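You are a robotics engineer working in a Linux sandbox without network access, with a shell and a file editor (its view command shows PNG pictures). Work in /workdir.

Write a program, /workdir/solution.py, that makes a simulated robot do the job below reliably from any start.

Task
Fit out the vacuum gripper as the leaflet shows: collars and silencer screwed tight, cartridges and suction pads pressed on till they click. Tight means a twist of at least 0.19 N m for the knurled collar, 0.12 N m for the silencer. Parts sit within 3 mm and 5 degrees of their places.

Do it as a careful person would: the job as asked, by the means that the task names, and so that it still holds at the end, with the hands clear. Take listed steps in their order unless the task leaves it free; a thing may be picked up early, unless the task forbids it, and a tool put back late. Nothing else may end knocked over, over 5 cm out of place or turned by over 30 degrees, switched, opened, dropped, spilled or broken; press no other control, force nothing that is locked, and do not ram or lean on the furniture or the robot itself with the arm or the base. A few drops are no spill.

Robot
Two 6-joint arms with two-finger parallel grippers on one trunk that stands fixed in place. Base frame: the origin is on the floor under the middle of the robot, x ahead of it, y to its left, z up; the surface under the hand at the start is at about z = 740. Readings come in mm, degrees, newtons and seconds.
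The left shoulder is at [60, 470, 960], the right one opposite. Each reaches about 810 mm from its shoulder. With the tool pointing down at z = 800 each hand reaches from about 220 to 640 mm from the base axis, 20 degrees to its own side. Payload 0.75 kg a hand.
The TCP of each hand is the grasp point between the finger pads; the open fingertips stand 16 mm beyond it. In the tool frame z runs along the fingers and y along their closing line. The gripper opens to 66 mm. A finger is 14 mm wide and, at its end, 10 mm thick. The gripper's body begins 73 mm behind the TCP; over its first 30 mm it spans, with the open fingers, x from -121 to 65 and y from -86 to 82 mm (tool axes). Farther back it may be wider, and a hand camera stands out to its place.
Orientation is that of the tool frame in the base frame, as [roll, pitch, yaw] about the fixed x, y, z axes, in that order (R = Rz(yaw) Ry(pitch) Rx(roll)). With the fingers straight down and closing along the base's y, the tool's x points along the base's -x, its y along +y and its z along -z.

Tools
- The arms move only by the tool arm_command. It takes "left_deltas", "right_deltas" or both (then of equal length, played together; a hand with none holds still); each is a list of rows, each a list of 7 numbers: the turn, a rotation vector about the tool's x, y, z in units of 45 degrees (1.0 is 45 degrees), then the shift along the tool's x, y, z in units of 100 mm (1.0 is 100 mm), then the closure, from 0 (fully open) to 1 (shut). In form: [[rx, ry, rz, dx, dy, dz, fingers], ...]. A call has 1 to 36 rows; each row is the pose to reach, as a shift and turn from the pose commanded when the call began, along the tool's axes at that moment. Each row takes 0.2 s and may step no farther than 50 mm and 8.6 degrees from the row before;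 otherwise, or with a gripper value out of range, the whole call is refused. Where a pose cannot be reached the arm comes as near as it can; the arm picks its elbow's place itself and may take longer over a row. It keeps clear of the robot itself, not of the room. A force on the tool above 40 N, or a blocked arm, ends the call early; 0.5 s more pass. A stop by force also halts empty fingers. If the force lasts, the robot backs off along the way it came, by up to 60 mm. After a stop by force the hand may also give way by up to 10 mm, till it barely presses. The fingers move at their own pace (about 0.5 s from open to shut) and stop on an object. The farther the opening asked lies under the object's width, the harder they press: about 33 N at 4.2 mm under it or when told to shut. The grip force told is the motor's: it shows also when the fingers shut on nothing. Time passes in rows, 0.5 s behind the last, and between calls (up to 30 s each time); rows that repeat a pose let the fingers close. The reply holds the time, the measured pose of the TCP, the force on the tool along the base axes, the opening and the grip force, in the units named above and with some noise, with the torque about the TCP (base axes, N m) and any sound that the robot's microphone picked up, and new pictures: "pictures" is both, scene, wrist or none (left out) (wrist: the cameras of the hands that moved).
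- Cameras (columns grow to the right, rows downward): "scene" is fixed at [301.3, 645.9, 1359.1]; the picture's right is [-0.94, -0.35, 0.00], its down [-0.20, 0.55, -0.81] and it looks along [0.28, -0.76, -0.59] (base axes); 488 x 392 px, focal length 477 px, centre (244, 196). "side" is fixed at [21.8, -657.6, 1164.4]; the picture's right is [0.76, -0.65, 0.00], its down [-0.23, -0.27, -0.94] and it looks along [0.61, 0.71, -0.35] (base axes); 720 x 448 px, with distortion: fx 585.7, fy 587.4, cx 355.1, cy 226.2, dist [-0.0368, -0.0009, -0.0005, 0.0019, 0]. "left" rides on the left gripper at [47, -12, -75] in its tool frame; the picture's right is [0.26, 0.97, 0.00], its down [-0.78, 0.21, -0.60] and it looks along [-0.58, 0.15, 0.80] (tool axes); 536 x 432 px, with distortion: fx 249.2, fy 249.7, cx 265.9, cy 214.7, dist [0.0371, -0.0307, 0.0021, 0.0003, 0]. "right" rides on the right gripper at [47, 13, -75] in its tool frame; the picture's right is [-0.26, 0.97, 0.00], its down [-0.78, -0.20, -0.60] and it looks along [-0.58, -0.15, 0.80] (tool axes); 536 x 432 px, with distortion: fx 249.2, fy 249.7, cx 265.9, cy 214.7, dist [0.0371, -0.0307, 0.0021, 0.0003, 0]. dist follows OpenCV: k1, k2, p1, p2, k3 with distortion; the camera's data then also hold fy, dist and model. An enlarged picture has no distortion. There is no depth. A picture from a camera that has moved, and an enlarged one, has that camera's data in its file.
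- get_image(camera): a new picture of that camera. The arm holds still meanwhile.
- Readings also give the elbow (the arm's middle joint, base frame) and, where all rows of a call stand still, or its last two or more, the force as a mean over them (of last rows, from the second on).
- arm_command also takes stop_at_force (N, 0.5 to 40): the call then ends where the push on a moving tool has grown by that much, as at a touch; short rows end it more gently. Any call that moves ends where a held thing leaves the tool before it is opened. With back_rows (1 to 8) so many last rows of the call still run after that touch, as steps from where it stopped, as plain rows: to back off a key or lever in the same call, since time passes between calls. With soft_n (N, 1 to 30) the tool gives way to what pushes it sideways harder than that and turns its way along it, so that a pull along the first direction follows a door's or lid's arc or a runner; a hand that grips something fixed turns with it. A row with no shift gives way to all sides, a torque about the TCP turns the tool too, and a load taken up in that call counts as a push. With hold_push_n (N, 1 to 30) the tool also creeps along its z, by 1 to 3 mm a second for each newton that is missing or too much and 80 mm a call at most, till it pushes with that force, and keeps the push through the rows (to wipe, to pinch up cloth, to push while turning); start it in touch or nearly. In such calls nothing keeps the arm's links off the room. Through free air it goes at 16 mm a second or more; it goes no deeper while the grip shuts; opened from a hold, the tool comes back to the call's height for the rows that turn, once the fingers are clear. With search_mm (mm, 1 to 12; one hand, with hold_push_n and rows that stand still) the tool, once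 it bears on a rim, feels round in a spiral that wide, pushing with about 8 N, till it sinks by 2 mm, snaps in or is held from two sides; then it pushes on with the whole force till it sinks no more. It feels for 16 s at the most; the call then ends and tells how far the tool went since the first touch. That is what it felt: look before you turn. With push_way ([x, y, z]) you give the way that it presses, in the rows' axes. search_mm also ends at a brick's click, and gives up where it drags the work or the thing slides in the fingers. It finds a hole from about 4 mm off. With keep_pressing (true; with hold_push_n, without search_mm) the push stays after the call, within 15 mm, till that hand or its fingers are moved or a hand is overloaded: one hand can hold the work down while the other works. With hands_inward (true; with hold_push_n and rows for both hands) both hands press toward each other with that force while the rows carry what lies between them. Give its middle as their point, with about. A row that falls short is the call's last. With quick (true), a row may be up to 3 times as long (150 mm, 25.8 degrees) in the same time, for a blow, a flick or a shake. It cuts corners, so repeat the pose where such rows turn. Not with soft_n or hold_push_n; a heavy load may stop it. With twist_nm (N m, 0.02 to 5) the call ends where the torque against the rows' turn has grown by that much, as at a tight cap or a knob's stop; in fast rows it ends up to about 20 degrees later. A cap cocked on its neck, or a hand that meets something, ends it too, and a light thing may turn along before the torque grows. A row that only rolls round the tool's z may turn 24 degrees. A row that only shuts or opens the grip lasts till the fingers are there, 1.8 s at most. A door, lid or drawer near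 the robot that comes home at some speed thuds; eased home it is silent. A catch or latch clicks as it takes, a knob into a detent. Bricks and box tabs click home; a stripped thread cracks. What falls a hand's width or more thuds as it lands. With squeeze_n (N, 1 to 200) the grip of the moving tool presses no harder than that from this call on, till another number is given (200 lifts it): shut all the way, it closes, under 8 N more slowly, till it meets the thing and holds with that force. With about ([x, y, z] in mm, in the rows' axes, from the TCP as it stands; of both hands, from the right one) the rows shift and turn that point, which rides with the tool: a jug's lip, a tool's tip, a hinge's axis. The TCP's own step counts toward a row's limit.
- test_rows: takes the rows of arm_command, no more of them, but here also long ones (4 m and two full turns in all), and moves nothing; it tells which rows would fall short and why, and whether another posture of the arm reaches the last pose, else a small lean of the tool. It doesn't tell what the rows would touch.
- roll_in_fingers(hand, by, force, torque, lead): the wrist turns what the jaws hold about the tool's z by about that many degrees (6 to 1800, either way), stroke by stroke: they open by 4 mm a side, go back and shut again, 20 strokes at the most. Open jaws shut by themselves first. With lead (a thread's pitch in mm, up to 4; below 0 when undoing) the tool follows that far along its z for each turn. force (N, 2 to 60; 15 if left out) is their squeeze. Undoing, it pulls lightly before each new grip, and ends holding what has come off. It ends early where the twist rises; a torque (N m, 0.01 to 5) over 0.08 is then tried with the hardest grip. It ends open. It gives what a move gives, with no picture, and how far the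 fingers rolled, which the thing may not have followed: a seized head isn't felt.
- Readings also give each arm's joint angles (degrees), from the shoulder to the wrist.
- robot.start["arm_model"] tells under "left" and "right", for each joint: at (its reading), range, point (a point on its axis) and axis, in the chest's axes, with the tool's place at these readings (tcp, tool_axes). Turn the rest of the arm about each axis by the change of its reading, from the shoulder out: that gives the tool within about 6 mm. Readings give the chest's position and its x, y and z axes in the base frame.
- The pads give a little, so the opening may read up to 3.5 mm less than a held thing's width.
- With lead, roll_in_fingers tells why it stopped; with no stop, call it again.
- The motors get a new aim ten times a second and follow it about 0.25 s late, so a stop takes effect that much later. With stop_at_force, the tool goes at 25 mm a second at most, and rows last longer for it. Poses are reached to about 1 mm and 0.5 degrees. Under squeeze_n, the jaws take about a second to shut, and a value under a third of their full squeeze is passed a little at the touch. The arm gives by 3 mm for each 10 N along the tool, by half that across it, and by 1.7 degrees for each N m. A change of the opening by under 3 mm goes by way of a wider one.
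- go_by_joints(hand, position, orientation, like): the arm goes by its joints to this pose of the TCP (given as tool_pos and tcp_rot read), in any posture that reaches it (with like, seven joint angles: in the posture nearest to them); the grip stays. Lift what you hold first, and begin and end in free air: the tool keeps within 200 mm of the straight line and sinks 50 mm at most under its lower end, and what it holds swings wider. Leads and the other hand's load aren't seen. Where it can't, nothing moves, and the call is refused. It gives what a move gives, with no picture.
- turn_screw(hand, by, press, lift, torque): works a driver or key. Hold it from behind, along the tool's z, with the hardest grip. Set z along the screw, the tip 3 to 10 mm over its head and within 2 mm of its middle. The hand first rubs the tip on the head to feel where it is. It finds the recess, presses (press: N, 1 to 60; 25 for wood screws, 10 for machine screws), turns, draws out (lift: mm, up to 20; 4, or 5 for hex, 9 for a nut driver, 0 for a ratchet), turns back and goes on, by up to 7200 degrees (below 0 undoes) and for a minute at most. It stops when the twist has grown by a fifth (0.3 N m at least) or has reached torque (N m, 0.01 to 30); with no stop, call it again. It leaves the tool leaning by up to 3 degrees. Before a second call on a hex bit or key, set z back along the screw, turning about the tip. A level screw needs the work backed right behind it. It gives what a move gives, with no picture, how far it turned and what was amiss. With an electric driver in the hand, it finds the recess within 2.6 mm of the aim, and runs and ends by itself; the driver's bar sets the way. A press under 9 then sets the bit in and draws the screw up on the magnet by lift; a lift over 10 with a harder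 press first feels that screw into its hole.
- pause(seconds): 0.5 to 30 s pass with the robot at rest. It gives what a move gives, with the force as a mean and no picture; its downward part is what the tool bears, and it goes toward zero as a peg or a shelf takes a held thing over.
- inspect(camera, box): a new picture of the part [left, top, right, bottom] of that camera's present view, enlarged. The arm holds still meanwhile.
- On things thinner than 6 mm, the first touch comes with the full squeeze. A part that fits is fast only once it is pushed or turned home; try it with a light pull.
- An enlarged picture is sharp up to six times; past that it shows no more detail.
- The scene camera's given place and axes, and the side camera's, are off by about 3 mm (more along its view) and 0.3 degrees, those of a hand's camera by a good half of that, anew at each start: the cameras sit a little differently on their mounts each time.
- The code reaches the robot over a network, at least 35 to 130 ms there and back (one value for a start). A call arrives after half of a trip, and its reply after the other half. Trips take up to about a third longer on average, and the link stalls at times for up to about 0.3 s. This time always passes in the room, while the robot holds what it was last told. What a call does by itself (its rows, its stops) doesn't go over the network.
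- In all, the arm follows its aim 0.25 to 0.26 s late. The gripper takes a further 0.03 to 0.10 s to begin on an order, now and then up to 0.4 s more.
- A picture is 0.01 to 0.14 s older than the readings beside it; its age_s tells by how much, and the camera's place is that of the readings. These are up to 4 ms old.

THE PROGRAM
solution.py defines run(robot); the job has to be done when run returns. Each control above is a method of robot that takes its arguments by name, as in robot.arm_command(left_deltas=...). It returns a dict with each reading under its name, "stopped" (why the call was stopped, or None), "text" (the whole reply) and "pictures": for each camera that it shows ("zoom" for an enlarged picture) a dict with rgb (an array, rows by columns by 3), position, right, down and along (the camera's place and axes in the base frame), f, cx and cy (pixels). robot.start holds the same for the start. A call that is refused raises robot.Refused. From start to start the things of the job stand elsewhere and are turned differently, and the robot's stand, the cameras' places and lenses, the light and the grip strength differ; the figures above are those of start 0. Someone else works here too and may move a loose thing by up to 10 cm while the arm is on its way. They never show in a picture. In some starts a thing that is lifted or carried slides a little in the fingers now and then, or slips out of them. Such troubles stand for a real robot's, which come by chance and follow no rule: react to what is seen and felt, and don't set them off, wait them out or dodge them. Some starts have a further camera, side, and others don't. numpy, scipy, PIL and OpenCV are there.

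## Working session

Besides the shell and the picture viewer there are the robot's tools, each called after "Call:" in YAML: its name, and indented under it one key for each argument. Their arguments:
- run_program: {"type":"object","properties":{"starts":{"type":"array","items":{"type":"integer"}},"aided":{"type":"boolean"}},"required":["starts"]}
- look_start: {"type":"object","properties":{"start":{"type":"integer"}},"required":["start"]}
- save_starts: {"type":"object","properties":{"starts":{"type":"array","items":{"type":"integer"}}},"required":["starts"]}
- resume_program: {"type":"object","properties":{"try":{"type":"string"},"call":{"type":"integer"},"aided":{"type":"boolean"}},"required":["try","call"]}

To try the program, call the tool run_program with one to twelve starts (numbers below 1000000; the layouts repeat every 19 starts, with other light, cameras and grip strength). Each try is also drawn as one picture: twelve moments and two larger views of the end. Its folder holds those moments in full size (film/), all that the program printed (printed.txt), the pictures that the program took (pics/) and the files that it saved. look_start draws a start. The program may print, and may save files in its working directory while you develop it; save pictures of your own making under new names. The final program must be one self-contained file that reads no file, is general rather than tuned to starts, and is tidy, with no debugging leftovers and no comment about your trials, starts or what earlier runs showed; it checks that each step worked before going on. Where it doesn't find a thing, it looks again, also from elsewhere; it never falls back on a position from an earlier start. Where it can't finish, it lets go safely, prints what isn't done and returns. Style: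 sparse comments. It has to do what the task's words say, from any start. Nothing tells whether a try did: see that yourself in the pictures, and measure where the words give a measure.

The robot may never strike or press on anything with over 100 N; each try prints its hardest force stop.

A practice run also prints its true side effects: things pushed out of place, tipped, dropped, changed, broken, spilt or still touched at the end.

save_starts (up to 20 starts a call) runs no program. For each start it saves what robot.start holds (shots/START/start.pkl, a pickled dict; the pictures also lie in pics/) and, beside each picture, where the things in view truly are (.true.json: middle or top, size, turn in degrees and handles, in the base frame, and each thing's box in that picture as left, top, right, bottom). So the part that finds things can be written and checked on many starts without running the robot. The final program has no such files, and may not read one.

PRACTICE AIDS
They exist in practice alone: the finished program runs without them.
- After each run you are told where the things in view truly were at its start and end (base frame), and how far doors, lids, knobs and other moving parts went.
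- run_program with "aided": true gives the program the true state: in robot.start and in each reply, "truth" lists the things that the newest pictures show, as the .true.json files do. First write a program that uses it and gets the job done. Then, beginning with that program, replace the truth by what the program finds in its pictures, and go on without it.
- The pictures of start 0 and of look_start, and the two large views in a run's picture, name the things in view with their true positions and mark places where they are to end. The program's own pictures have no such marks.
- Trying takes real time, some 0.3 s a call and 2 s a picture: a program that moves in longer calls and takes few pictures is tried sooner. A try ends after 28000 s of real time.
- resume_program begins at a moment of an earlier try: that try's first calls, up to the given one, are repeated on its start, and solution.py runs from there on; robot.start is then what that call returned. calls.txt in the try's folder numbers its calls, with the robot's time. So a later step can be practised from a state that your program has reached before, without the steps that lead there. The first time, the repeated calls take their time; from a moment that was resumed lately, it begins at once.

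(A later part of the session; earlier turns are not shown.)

```bash
cd /workdir && ls && wc -l src/* && cat build.sh && cat dev.py && cat e12.py
```

```text
G.pkl
__pycache__
base0.py
build.sh
calib_shapes.py
dev.py
drops.py
e0.py
e1.py
e10.py
e11.py
e12.py
e2.py
e3.py
e4.py
e5.py
e6.py
e7.py
e8.py
e9.py
ed.py
hp.pkl
kin0.py
lib.py
mont.py
o1.txt
o2.txt
o38.txt
par.pkl
par2.pkl
pics
replay.py
runs
shots
showlog.py
sl.py
so.sh
solution.py
src
src_013
src_019
src_020
start0
t1.py
t10.py
t11.py
t12.py
t13.py
t14.py
t15.py
t16.py
t17.py
t18.py
t19.py
t2.py
t20.py
t21.py
t22.py
t23.py
t24.py
t25.py
t26.py
t27.py
t28.py
t29.py
t3.py
t30.py
t31.py
t32.py
t33.py
t34.py
t35.py
t36.py
t37.py
t38.py
t39.py
t4.py
t40.py
t41.py
t42.py
t43.py
t44.py
t45.py
t46.py
t47.py
t48.py
t49.py
t5.py
t50.py
t51.py
t6.py
t7.py
t8.py
t9.py
tools.py
v
   68 src/a_head.py
   99 src/b_shape.py
  193 src/c_model.py
  222 src/d_see.py
   48 src/e_hunt.py
  233 src/f_arm.py
  213 src/g_bench.py
  184 src/h_plan.py
   54 src/h_stray.py
  274 src/i_hand.py
  273 src/j_job.py
   10 src/y_run.py
 1871 total
#!/bin/bash
# usage: build.sh [extra files]
cd /workdir; cat src/[a-y]_*.py "$@" > solution.py; python3 -m py_compile solution.py && wc -l solution.py
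import pickle, time, sys, traceback, os
np.set_printoptions(precision=1, suppress=True, linewidth=220)
LOG, EXTRA = [], []
class Spy:
    def __init__(self, robot, n=0):
        self.r, self.n, self.start, self.Refused, self.truth, self.t = robot, n, robot.start, robot.Refused, None, 0
    def __getattr__(self, name):
        if name.startswith('__'): raise AttributeError(name)
        f = getattr(self.r, name)
        def call(**k):
            r = f(**k); self.n += 1; self.t = r.get('t', self.t)
            if r.get("truth"): self.truth = r["truth"]
            LOG.append((self.n, name, k, {a: b for a, b in r.items() if a not in ("pictures", "text")}))
            if 'search_mm' in k: P('SEEK',r['text'][-200:].replace('\n',' | '))
            if r.get('heard') or (r.get('stopped') and 'torque grew' not in r['stopped']): P('!!', r.get('heard'), r.get('stopped'))
            return r
        return call
SPY=[None]
def P(*a): print('#%d t%.0f'%(SPY[0].n,SPY[0].t),*a,flush=True)
def draw(fit, name):
    im = cv2.resize((255 * (fit.view.rgb / 255.) ** .75).astype(np.uint8), None, fx=1.5, fy=1.5, interpolation=cv2.INTER_CUBIC)
    for f in (fit, getattr(fit, "also", None)):
        if f is not None and len(f.hits):
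            for u, h in zip(f.flow()[0], f.hits):
                cv2.circle(im, tuple(np.round(((u + .5) * 1.5 - .5) * 16).astype(int)), 12, (0, 255, 0) if h > .4 else (255, 0, 255), -1, cv2.LINE_AA, 4)
    cv2.imwrite(name + ".jpg", im[..., ::-1], [cv2.IMWRITE_JPEG_QUALITY, 80])
def truths():
    t=SPY[0].truth or []; return [x for x in (t['things'] if isinstance(t,dict) else t) if 'centre' in x and 'tilt' in x]
def nearest_truth(p):
    th=[t for t in truths() if 'board' not in t['name']]
    if not th: return ''
    t=min(th,key=lambda t:np.linalg.norm(t['centre']-p)); return 'true %s %s d%s yaw %s tilt %s'%(t['name'][:8],t['centre'],t['centre']-p,t['yaw'],t['tilt'])
def wrap(cls,name,before=None,after=None):
    f=getattr(cls,name)
    def g(self,*a,**k):
        b=before(self,*a,**k) if before else None
        r=f(self,*a,**k)
        if after: after(self,r,b,*a,**k)
        return r
    setattr(cls,name,g)
def tilt_of(T): return np.arccos(-T[2,2])/DEG
def _look(s,r,b,arm,*a,**k):
    d=gap(arm.true(b[1])[0],b[0]); tip=arm.at(PINCH); near=sorted(r,key=lambda t:np.linalg.norm(t.pose[:3,3]-tip))[:1]
    P(' look %.2f n%d'%(s.fit.score,len(s.fit.hits)),d[:3],d[3:]/DEG,' '.join('%s %.2f'%(t.kind,r[t]) for t in near+[t for t in r if t.base is None and t not in near]))
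    if not arm.held: draw(s.fit,'f%04d'%SPY[0].n)
wrap(Bench,'look',lambda s,arm,*a,**k:(arm.pose,arm.q.copy()),_look)
def _grip(s,r,b,arm,*a):
    e=gap(arm.hold@frame(None,UP*PARTS[arm.held.kind].pinch),b@frame(None,UP*PARTS[arm.held.kind].pinch))
    P('  grip %.2f n%d'%(s.fit.also.score,len(s.fit.also.hits)),e[:3],e[3:5]/DEG,'o',arm.opening,nearest_truth(arm.at(apply(arm.hold,UP*PARTS[arm.held.kind].height/2)))); draw(s.fit,'f%04d'%SPY[0].n)
wrap(Bench,'look_at_grip',lambda s,arm,*a:arm.hold.copy(),_grip)
wrap(Bench,'calibrate',None,lambda s,r,b,arm:P('mount %.2f'%r.score,arm.mount[:3,3]))
wrap(Hand,'pinch',lambda s,part,T:P('PICK',s.side,part.kind,part.pose[:3,3],'tilt %.0f'%tilt_of(T.pose),T.aside if T.aside.any() else '','' if standing(part.pose) else ('axis',part.pose[:3,2],'q',s.q/DEG)),lambda s,r,b,part,T:P('  held o',s.opening,apply(s.hold,T.point)-PINCH))
wrap(Hand,'lower',lambda s,*a,**k:SPY[0].n,lambda s,r,b,p,g,*a,**k:SPY[0].n>b and P('  lower %d calls'%(SPY[0].n-b),g-s.at(p),'F',s.push))
wrap(Hand,'sink',lambda s,*a,**k:SPY[0].n,lambda s,r,b,g,*a,**k:P('  sink %d calls'%(SPY[0].n-b),s.at(s.foot)-g,'F',s.push))
wrap(Hand,'insert',lambda s,seat,T:P('INSERT',seat.kind,seat.at,'tilt %.0f'%tilt_of(T)))
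wrap(Hand,'set_down',lambda s,end,T:P('SET',end[:3,3],'slant %.0f'%slant(end),'tilt %.0f'%tilt_of(T)))
wrap(Hand,'screw',lambda s,*a:P('SCREW',s.side),lambda s,r,b,*a:P('screwed',r,'tilt %.0f'%tilt_of(s.pose)))
wrap(Arm,'roll',lambda s,*a,**k:(s.rolled,s.opening),lambda s,r,b,to,pace,*k:k and P('  roll %.0f..%.0f'%(b[0],s.rolled),k,r[r.find(':')+2:][:14] and 'STOP '+r[r.find(':')+2:][:14],'tw %.2f'%s.twist,'o',b[1],s.opening,'F',s.push))
wrap(Job,'route',lambda s,*a:time.process_time(),lambda s,r,b,*a:P('route %.1fs'%(time.process_time()-b),r[0].side,r[2] is not None and r[2][:3,3]))
wrap(Bench,'gauge',None,lambda s,r,b,arm,part:(P('  gauge %.2f n%d'%(s.fit.also.score,len(s.fit.also.hits)),'z%.1f'%(part.place[2,3]-TOP),'lean',part.pose[:2,2]/DEG,'home',PARTS[part.kind].home,nearest_truth(apply(part.pose,UP*PARTS[part.kind].height/2))),draw(s.fit,'f%04d'%SPY[0].n)))
wrap(Hand,'entered',None,lambda s,r,b,seat:P('  entered',r,s.at(s.foot)-seat.point(PARTS[seat.kind].mouth)))
wrap(Hand,'lift',lambda s,h:(SPY[0].n,s.at(PINCH)),lambda s,r,b,h:P('  lift %d calls'%(SPY[0].n-b[0]),s.at(PINCH)-b[1],'o',s.opening))
def _rep(s,why):
    P('TROUBLE',why,[f.name for f in traceback.extract_tb(sys.exc_info()[2]) if f.name!='g'][2:])
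Job.report=_rep
wrap(Job,'search',lambda s,part,seat:P('SEARCH',part.kind,part.pose[:3,3]),lambda s,r,b,part,seat:P('  found' if part in s.bench.things else '  NOT found',part.pose[:3,3],part.pose[:3,2],part.base and part.base.kind,[(t['centre'],t['tilt']) for t in truths() if part.kind.split()[0] in t['name']]))
wrap(Stray,'weigh',lambda s,*a,**k:time.process_time(),lambda s,r,b,v,*a,**k:P('  weigh %.0fs'%(time.process_time()-b),'wrist' if v.fingers else 'zoom',[('%.2f'%g.worth,int(g.peers),g.middle.round().astype(int).tolist(),round(g.pose[2,2]),'B'*bool(g.base)) for g in sorted(s.guesses,key=lambda g:-g.worth)[:3]]))
wrap(Bench,'follow_boards',lambda s:[b.pose for b in s.boards],lambda s,r,old:P('boards moved',[gap(b.pose,o)[[0,1,5]]*[1,1,57] for b,o in zip(s.boards,old)]))
wrap(Job,'fill',lambda s,seat:P('=====',seat.kind,seat.at),lambda s,r,b,seat:P('done',seat.done))
real_run=run
def main(robot):
    real_run(robot); robot.get_image(camera='scene')
    P('END',[(t['name'][:5],t['tilt']) for t in truths() if t['tilt']>2])
def run(robot):
    EXTRA.append({k:v for k,v in robot.start.items() if k!='pictures'})
    out=sys.stdout; sys.stdout=open('out.txt','w'); SPY[0]=Spy(robot)
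    try: main(SPY[0])
    except Exception: traceback.print_exc(file=sys.stdout); print(traceback.format_exc()[-200:],file=out)
    finally:
        pickle.dump((robot.start.get('arm_model'),LOG,[],EXTRA),open('log.pkl','wb')); sys.stdout.flush(); sys.stdout=out

def main(robot):
    rng=np.random.default_rng(int(abs(robot.start['left_tool_pos'][0]*1000+robot.start['right_tool_pos'][1]*10)))
    job=Job(robot); job.prepare(); b=job.bench
    for kind in rng.permutation(list(PARTS)):
        kind=str(kind); seats=[s for s in job.seats if s.kind==kind]; seat=seats[rng.integers(len(seats))]; P('=====',kind)
        try:
            parts=[t for t in b.things if t.kind==kind]; part=parts[rng.integers(len(parts))]
            hand=job.nearest(part.pose[:3,3]); A,B=job.grasp(hand,part,part.pose,14); hand.take_out(A.aside); hand.lift(15)
            R=hand.pose[:3,:3]@rot([0,-(rng.choice([25,40]) if kind in('collar','sleeve') else 20)*DEG*(1 if slant(hand.pose)<20 else -0.6),0]); a=rng.uniform(0,6.3)
            hand.line(pinch_pose(hand.at(PINCH)+np.r_[np.cos(a),np.sin(a),0]*rng.uniform(8,20),R))
            hand.fingers(PARTS[kind].width+10); robot.pause(seconds=2); hand.fingers(0)
        except job.faults as why:
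            job.report(why); job.clear_hands(); continue
        upset=True
        for k in range(9):
            try:
                if upset: job.recover(seat); upset=False
                if part not in b.things and not any(h.held for h in job.hands): break
                if part in b.things and standing(part.pose): break
                job.step(seat)
            except job.faults as why:
                job.report(why); upset=True
        try:
            for h in job.hands: h.withdraw()
            job.peer(part.pose[:3,3])
        except job.faults as why: job.report(why)
        P('RESULT',kind,'steps',k,part in b.things,nearest_truth(apply(part.pose,UP*PARTS[kind].height/2)))
        job.clear_hands()
```

```bash
cd /workdir && cat src/a_head* src/b_shape* src/c_model*
```

```text
"""Fits out the vacuum gripper: silencer, cartridges, sleeves, collars, suction pads."""
from dataclasses import dataclass
from functools import cached_property, lru_cache
from itertools import chain, product

import cv2
import numpy as np
from scipy.spatial.transform import Rotation

cv2.setNumThreads(1)
UP = np.array([0.0, 0.0, 1.0])
DEG = np.pi / 180


def rot(v):
    return cv2.Rodrigues(np.asarray(v, float))[0]


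def rotvec(R):
    return Rotation.from_matrix(R).as_rotvec()


def frame(R=None, p=(0, 0, 0)):
    T = np.eye(4)
    if R is not None:
        T[:3, :3] = R
    T[:3, 3] = p
    return T


def inv(T):
    return frame(T[:3, :3].T, -T[:3, :3].T @ T[:3, 3])


def apply(T, P):
    return np.asarray(P, float) @ T[:3, :3].T + T[:3, 3]


def nudge(T, d):
    """Shift by d[:3] and turn by d[3:] about the frame's own origin, in outer axes."""
    return frame(rot(d[3:]) @ T[:3, :3], T[:3, 3] + d[:3])


def gap(A, B):
    """The nudge that takes B to A."""
    return np.r_[A[:3, 3] - B[:3, 3], rotvec(A[:3, :3] @ B[:3, :3].T)]


def flat(x, y, yaw=0.0, z=0.0):
    return frame(rot(UP * yaw), (x, y, z))


def slant(T):
    return np.arccos(min(abs(T[2, 2]), 1)) / DEG


def standing(T):
    return T[2, 2] > 0.85


def unit(v):
    return v / np.maximum(np.linalg.norm(v, axis=-1, keepdims=True), 1e-9)


def first(row):
    return row[0]


# ---------------------------------------------------------------- shapes

class Shape:
    """Boxes and turned solids, with points along the edges that a camera can see."""

    def __init__(self):
        self.edges = np.zeros((0, 7))
        self.boxes = np.zeros((0, 6))
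        self.cones = np.zeros((0, 7))
        self.blocks = np.zeros((0, 6))
        self.tints = []

    def mark(self, P, tangent, weight):
        rows = np.c_[P, np.broadcast_to(tangent, P.shape), np.full(len(P), weight)]
        self.edges = np.vstack([self.edges, rows])

    def line(self, a, b, n, weight):
        a, b = np.array(a, float), np.array(b, float)
        self.mark(a + ((np.arange(n) + 0.5) / n)[:, None] * (b - a), unit(b - a), weight)

    def box(self, lo, hi, counts, weight):
        self.boxes = np.vstack([self.boxes, np.r_[lo, hi]])
        for k, n in enumerate(counts):
            i, j = (k + 1) % 3, (k + 2) % 3
            for u in (lo[i], hi[i]):
                for v in (lo[j], hi[j]):
                    a, b = np.array(lo, float), np.array(hi, float)
                    a[i] = b[i] = u
                    a[j] = b[j] = v
                    if n:
                        self.line(a, b, n, weight)
        return self

    def circle(self, r, z, n, weight=1.0, at=(0, 0)):
        a = (np.arange(n) + 0.5) * 2 * np.pi / n
        c, s = np.cos(a), np.sin(a)
        self.mark(np.c_[at[0] + r * c, at[1] + r * s, np.full(n, z)], np.c_[-s, c, 0 * a], weight)
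        return self

    def cone(self, r0, z0, r1, z1, n, at=(0, 0)):
        self.cones = np.vstack([self.cones, [at[0], at[1], r0, z0, r1, z1, n]])
        return self

    def tint(self, hue, point):
        self.tints.append((hue, point))
        return self

    def outline(self, eye):
        """Edge points, tangents and weights, with the silhouettes seen from eye."""
        cones = np.repeat(self.cones, self.cones[:, 6].astype(int), axis=0)
        if not len(cones):
            return self.edges
        x, y, r0, z0, r1, z1, _ = cones.T
        u = np.concatenate([(np.arange(n) + 0.5) / max(n, 1) for n in self.cones[:, 6].astype(int)])
        r, z, slope = r0 + u * (r1 - r0), z0 + u * (z1 - z0), (r1 - r0) / (z1 - z0)
        cos = (r + slope * (eye[2] - z)) / np.hypot(eye[0] - x, eye[1] - y)
        rows = [self.edges]
        for side in (-1, 1):
            a = np.arctan2(eye[1] - y, eye[0] - x) + side * np.arccos(np.clip(cos, -1, 1))
            c, s = np.cos(a), np.sin(a)
            rows.append(np.c_[x + r * c, y + r * s, z, unit(np.c_[slope * c, slope * s, 1 + 0 * c]),
                              abs(cos) < 0.85])
        return np.vstack(rows)

    @cached_property
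    def bounds(self):
        x, y, r0, z0, r1, z1, _ = self.cones.T
        r = np.maximum(r0, r1)
        b = np.vstack([self.boxes, self.blocks, np.c_[x - r, y - r, z0, x + r, y + r, z1]])
        return b[:, :3].min(0), b[:, 3:].max(0)

    def distance(self, P, rise=0.0):
        """How far each point stays outside the shape while it rises that far."""
        x, y, r0, z0, r1, z1, _ = self.cones.T
        side = np.hypot(P[:, :1] - x, P[:, 1:2] - y) - np.maximum(r0, r1)
        round_ones = np.stack([side, np.maximum(z0 - rise - P[:, 2:], P[:, 2:] - z1), 0 * side - 99], 2)
        b = np.vstack([self.boxes, self.blocks]) - [0, 0, rise, 0, 0, 0]
        d = np.concatenate([np.maximum(b[:, :3] - P[:, None], P[:, None] - b[:, 3:]), round_ones], 1)
        return (np.linalg.norm(np.maximum(d, 0), axis=2) + np.minimum(d.max(2), 0)).min(1)

    def hides(self, P, eye, skin=0.25):
        """Which of the points P lie behind this shape, seen from eye."""
        d = eye - P
        d = np.where(abs(d) < 1e-6, 1e-6, d)
        hidden = np.zeros(len(P), bool)
        for b in self.boxes:
            t0, t1 = (b[:3] + skin - P) / d, (b[3:] - skin - P) / d
            hidden |= np.maximum(np.minimum(t0, t1).max(1), 0) < np.minimum(np.maximum(t0, t1).min(1), 1)
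        if len(self.cones):
            x, y, r0, z0, r1, z1, _ = self.cones.T
            t0, t1 = (z0 + skin - P[:, 2:]) / d[:, 2:], (z1 - skin - P[:, 2:]) / d[:, 2:]
            lo, hi = np.maximum(np.minimum(t0, t1), 0), np.minimum(np.maximum(t0, t1), 1)
            ex, ey, dx, dy = P[:, :1] - x, P[:, 1:2] - y, d[:, :1], d[:, 1:2]
            t = np.clip(-(ex * dx + ey * dy) / (dx * dx + dy * dy), lo, hi)
            r = r0 + (r1 - r0) * (P[:, 2:] + t * d[:, 2:] - z0) / (z1 - z0) - skin
            hidden |= ((lo < hi) & ((ex + t * dx) ** 2 + (ey + t * dy) ** 2 < r * r)).any(1)
        return hidden


# ---------------------------------------------------------------- the things of the job (mm)

TABLE = 740.0
TOP = 64.0
POSTS = [(x, y) for y in (88, -88) for x in (50, -50)]
RED, ORANGE, BRASS, YELLOW, BLUE = 1, 19, 43, 52, 219
HERE = np.eye(4)


def frame_shape():
    s = Shape().box((-22, -74, TOP - 22), (22, 74, TOP - 0.5), (0, 30, 0), 0.7)
    s.box((-49.3, -59.6, 0), (49.3, 59.6, 8), (18, 20, 0), 0.5).cone(24, 8, 24, 42, 0)
    s.box((-67.8, 73.5, TOP - 18), (67.8, 102.8, TOP), (26, 6, 4), 0.7)
    s.box((-67.8, -102.8, TOP - 18), (67.8, -73.5, TOP), (26, 6, 4), 0.7)
    for at in POSTS:
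        s.cone(4.9, TOP, 4.9, TOP + 35.5, 12, at).circle(4.9, TOP, 14, 0.7, at)
        s.cone(4.0, TOP + 41, 1.9, TOP + 48.2, 4, at).circle(1.9, TOP + 48.2, 10, 0.7, at)
    for hue, y, bore in ((RED, 44, 9.1), (YELLOW, -44, 6.5)):
        s.circle(13.3, TOP + 0.2, 36, 1.5, (0, y)).circle(bore, TOP + 0.2, 24, 1.0, (0, y))
        for x in (-11, 11):
            s.tint(hue, (x, y, TOP)).tint(hue, (0, y + x, TOP))
    return s.circle(5.1, TOP - 0.7, 16)


def ring_shape(r, h, hue):
    s = Shape().cone(r, 0, r, h, int(h / 3)).tint(hue, (0, 0, h / 2))
    return s.circle(r - 0.4, 0, 26).circle(r - 0.4, h, 26).circle(5, h, 16, 0.6)


def pad_shape(lip, ridge):
    s = Shape().cone(8, 0, 8, 11, 4).circle(8, 0, 20).cone(ridge - 5, 11, ridge - 5, 35, 0)
    for z in (16.4, 24.8):
        s.cone(ridge, z - 1, ridge, z + 1, 0).circle(ridge, z, 36)
    return s.cone(lip, 35, lip, 36, 0).circle(lip, 36, 44).circle(2.7, 30, 14)


def cartridge_shape(h, stub, hue):
    s = Shape().cone(stub, 0, stub, 16, 4).cone(10.3, 16, 10.3, h - 1.5, 8).tint(hue, (0, 0, h - 8))
    return s.circle(10.3, 16, 26).circle(8.6, h, 26, 0.6).circle(3.8, h, 14)


def silencer_shape():
    s = Shape().cone(4.9, 0, 4.9, 8, 3).cone(9, 8, 9, 14, 0).cone(10, 14, 10, 50.5, 12)
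    return s.circle(7.6, 52, 26, 0.6).circle(9.9, 50, 26).circle(10, 14, 26, 0.5)


def leaflet_shape():
    s = Shape()
    s.line((0, -210, 2), (0, 210, 2), 50, 1.0)
    for y in (-210, 210):
        s.line((0, y, 2), (150, y, 262), 25, 1.0)
    s.blocks = np.array([(0.577 * z - 5, -215, z, 260, 215, z + 22) for z in range(0, 264, 22)], float)
    return s


SHAPES = {
    "frame": frame_shape(),
    "leaflet": leaflet_shape(),
    "sleeve board": Shape().box((-114.5, -64.5, 0), (114.5, 64.5, 14.2), (40, 24, 3), 0.6),
    "pad board": Shape().box((-114.4, -74.5, 0), (51, 74.5, 14), (30, 26, 3), 0.6)
    .box((51, -74.5, 0), (114.4, 74.5, 26), (12, 26, 4), 0.6),
    "sleeve": ring_shape(9.5, 22, BLUE),
    "collar": ring_shape(12.5, 12, BRASS),
    "large pad": pad_shape(21, 19.2),
    "small pad": pad_shape(15, 13.7).tint(ORANGE, (0, 0, 30)),
    "ejector": cartridge_shape(42, 7.5, RED),
    "filter": cartridge_shape(36, 6, YELLOW),
    "silencer": silencer_shape(),
}
STOCK = {
    "sleeve board": [("collar" if x < 0 else "sleeve", x, y, 14) for x in (-84, -28, 28, 84) for y in (-30, 30)],
    "pad board": [("large pad", -78, -36, 14), ("large pad", -4, 36, 14), ("small pad", -78, 36, 14),
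                  ("small pad", -4, -36, 14), ("ejector", 80, 48, 10), ("silencer", 80, 0, 18),
                  ("filter", 80, -48, 10)],
}

for board, stock in STOCK.items():
    for _, x, y, z in stock:
        if z == 14:
            SHAPES[board].cone(4, z, 4, z + 10, 0, (x, y))

LEAFLET = [("silencer", (0, 0)), ("ejector", (0, 44)), ("filter", (0, -44))] + [
    (kind, at) for kind, posts in (("sleeve", POSTS), ("collar", POSTS), ("large pad", POSTS[:2]),
                                   ("small pad", POSTS[2:])) for at in posts]


@dataclass
class Part:
    """Sizes of a part, and the heights of its foot over the fixture as it goes on."""
    width: float
    height: float
    pinch: float
    mouth: float
    rest: float
    home: float
    clicks: bool = False
    pitch: float = 0.0
    turn_at: float = 0.0
    light: float = 0.0
    twist: float = 0.0
    tight: float = 0.0
    hue: float = None
    painted: float = 99.0
    reversible: bool = False
    topples: float = 0.0

    @property
    def depth(self):
        return self.mouth - self.rest

    @property
    def turns(self):
        return (self.rest - self.home) / self.pitch

    @property
    def upside_down(self):
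        return frame(rot((np.pi, 0, 0)), UP * self.height)

    @property
    def lying(self):
        return frame(rot((0, np.pi / 2, 0)), (-self.height / 2, 0, self.width / 2))


PARTS = {
    "silencer": Part(20, 52, 24, 0, -3, -8, pitch=1.6, turn_at=41, light=13, twist=0.17, tight=0.135, hue=BRASS, painted=14),
    "ejector": Part(20.6, 42, 24, 0, -16, -16, clicks=True, hue=RED),
    "filter": Part(20.6, 36, 22, 0, -16, -16, clicks=True, hue=YELLOW),
    "sleeve": Part(19, 22, 6, 48, 0, 0, hue=BLUE, reversible=True, topples=12),
    "collar": Part(25, 12, 2, 48, 31, 22, pitch=1.5, turn_at=3, light=9, twist=0.28, tight=0.21, hue=BRASS,
                   reversible=True, topples=28),
    "large pad": Part(42, 36, 15, 48, 36, 36, clicks=True),
    "small pad": Part(30, 36, 15, 48, 36, 36, clicks=True, hue=ORANGE),
}


@lru_cache(maxsize=None)
def innards(kind):
    """Points all through a part, and the shape of that portion of it which lacks its hue."""
    cones, plain = SHAPES[kind].cones, Shape()
    plain.cones = cones[cones[:, 5] > PARTS[kind].painted]
    return np.array([(0.7 * r * x, 0.7 * r * y, z0 + u * (z1 - z0)) for _, _, r, z0, _, z1, _ in cones
                     for x, y in ((1, 0), (0, 1), (-1, 0), (0, -1)) for u in (0.25, 0.75)]), plain


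def resting_ways(kind):
    """The poses in which a fallen part can lie on a level surface, each with the headings that differ."""
    spec = PARTS[kind]
    ways = [(HERE, [0.0])] + [(spec.upside_down, [0.0])] * (not spec.reversible)
    return ways + [(spec.lying, np.arange(0, 180 * len(ways), 15) * DEG)]


# Edges of one finger, in tool axes from the middle of the opening; the tips pinch at PINCH.
TIP_NEAR, TIP_FAR, TIP_SLOT = (8.28, 0.28, 17.72), (-1.51, -0.12, 16.32), (1.87, 1.97, -0.94)
FINGER_EDGES = [(TIP_FAR, TIP_NEAR, 6), (TIP_FAR, (-17.98, 4.44, -30), 22), (TIP_NEAR, (17.04, 5.49, -30), 14),
                (TIP_NEAR, (17.7, 22.37, -30), 20), (TIP_SLOT, (7.86, 4.69, -30), 12),
                (TIP_SLOT, (-8.04, 4.64, -30), 12)]
FINGER_SECTIONS = [(17.7, -1.8, 8.5, 0, 2), (-36, -20.5, 19.5, 4.5, 25), (-46, -30, 28, 5, 26), (-70, -30, 28, 6, 26)]
PINCH = np.array([3.0, 0.0, 16.5])


def finger_shape(opening):
    s = Shape()
    for side in (-1, 1):
        for a, b, n in FINGER_EDGES:
            s.line(*((np.array([a, b]) + [0, opening / 2, 0]) * [1, side, 1]), n, 1.0)
    return s


def finger_pieces(opening):
    """The corners of the convex pieces of both fingers."""
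    return [np.array([(x, side * (opening / 2 + y), z) for z, *xy in piece for x in xy[:2] for y in xy[2:]])
            for side in (-1, 1) for piece in (FINGER_SECTIONS[:2], FINGER_SECTIONS[1:])]


@lru_cache(maxsize=None)
def hand_points(hand, opening):
    """Points all over the gripper, each with the room that it is to keep."""
    side = 1 if hand == "right" else -1
    boxes = [(-25, -86, -103, 25, 86, -72), (-38, -50, -103, 38, 50, -96), (42, 0, -95, 66, 28 * side, -70),
             (-125, -23, -145, -65, 23, -95), (-65, -23, -145, 35, 23, -110)]
    slices = [(z, -42, 42, -42, 42, 20) for z in range(-240, -150, 20)]
    for x0, y0, z0, x1, y1, z1 in boxes:
        slices += [(z, x0, x1, y0, y1, 9) for z in np.linspace(z0, z1, 4)]
    sections = np.array(FINGER_SECTIONS[::-1])
    for z in np.r_[17.7:-73:-6]:
        x0, x1, y0, y1 = (np.interp(z, sections[:, 0], sections[:, k]) for k in range(1, 5))
        slices += [(z, x0, x1, way * (opening / 2 + y0), way * (opening / 2 + y1), 8) for way in (-1, 1)]
    P = np.array([(x, y, z) for z, x0, x1, y0, y1, step in slices
                  for x in np.linspace(x0, x1, int(abs(x1 - x0) / step) + 2)
                  for y in np.linspace(y0, y1, int(abs(y1 - y0) / step) + 2)])
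    return P, np.interp(P[:, 2], (-70, 0, 12), (10, 3, 0))
```

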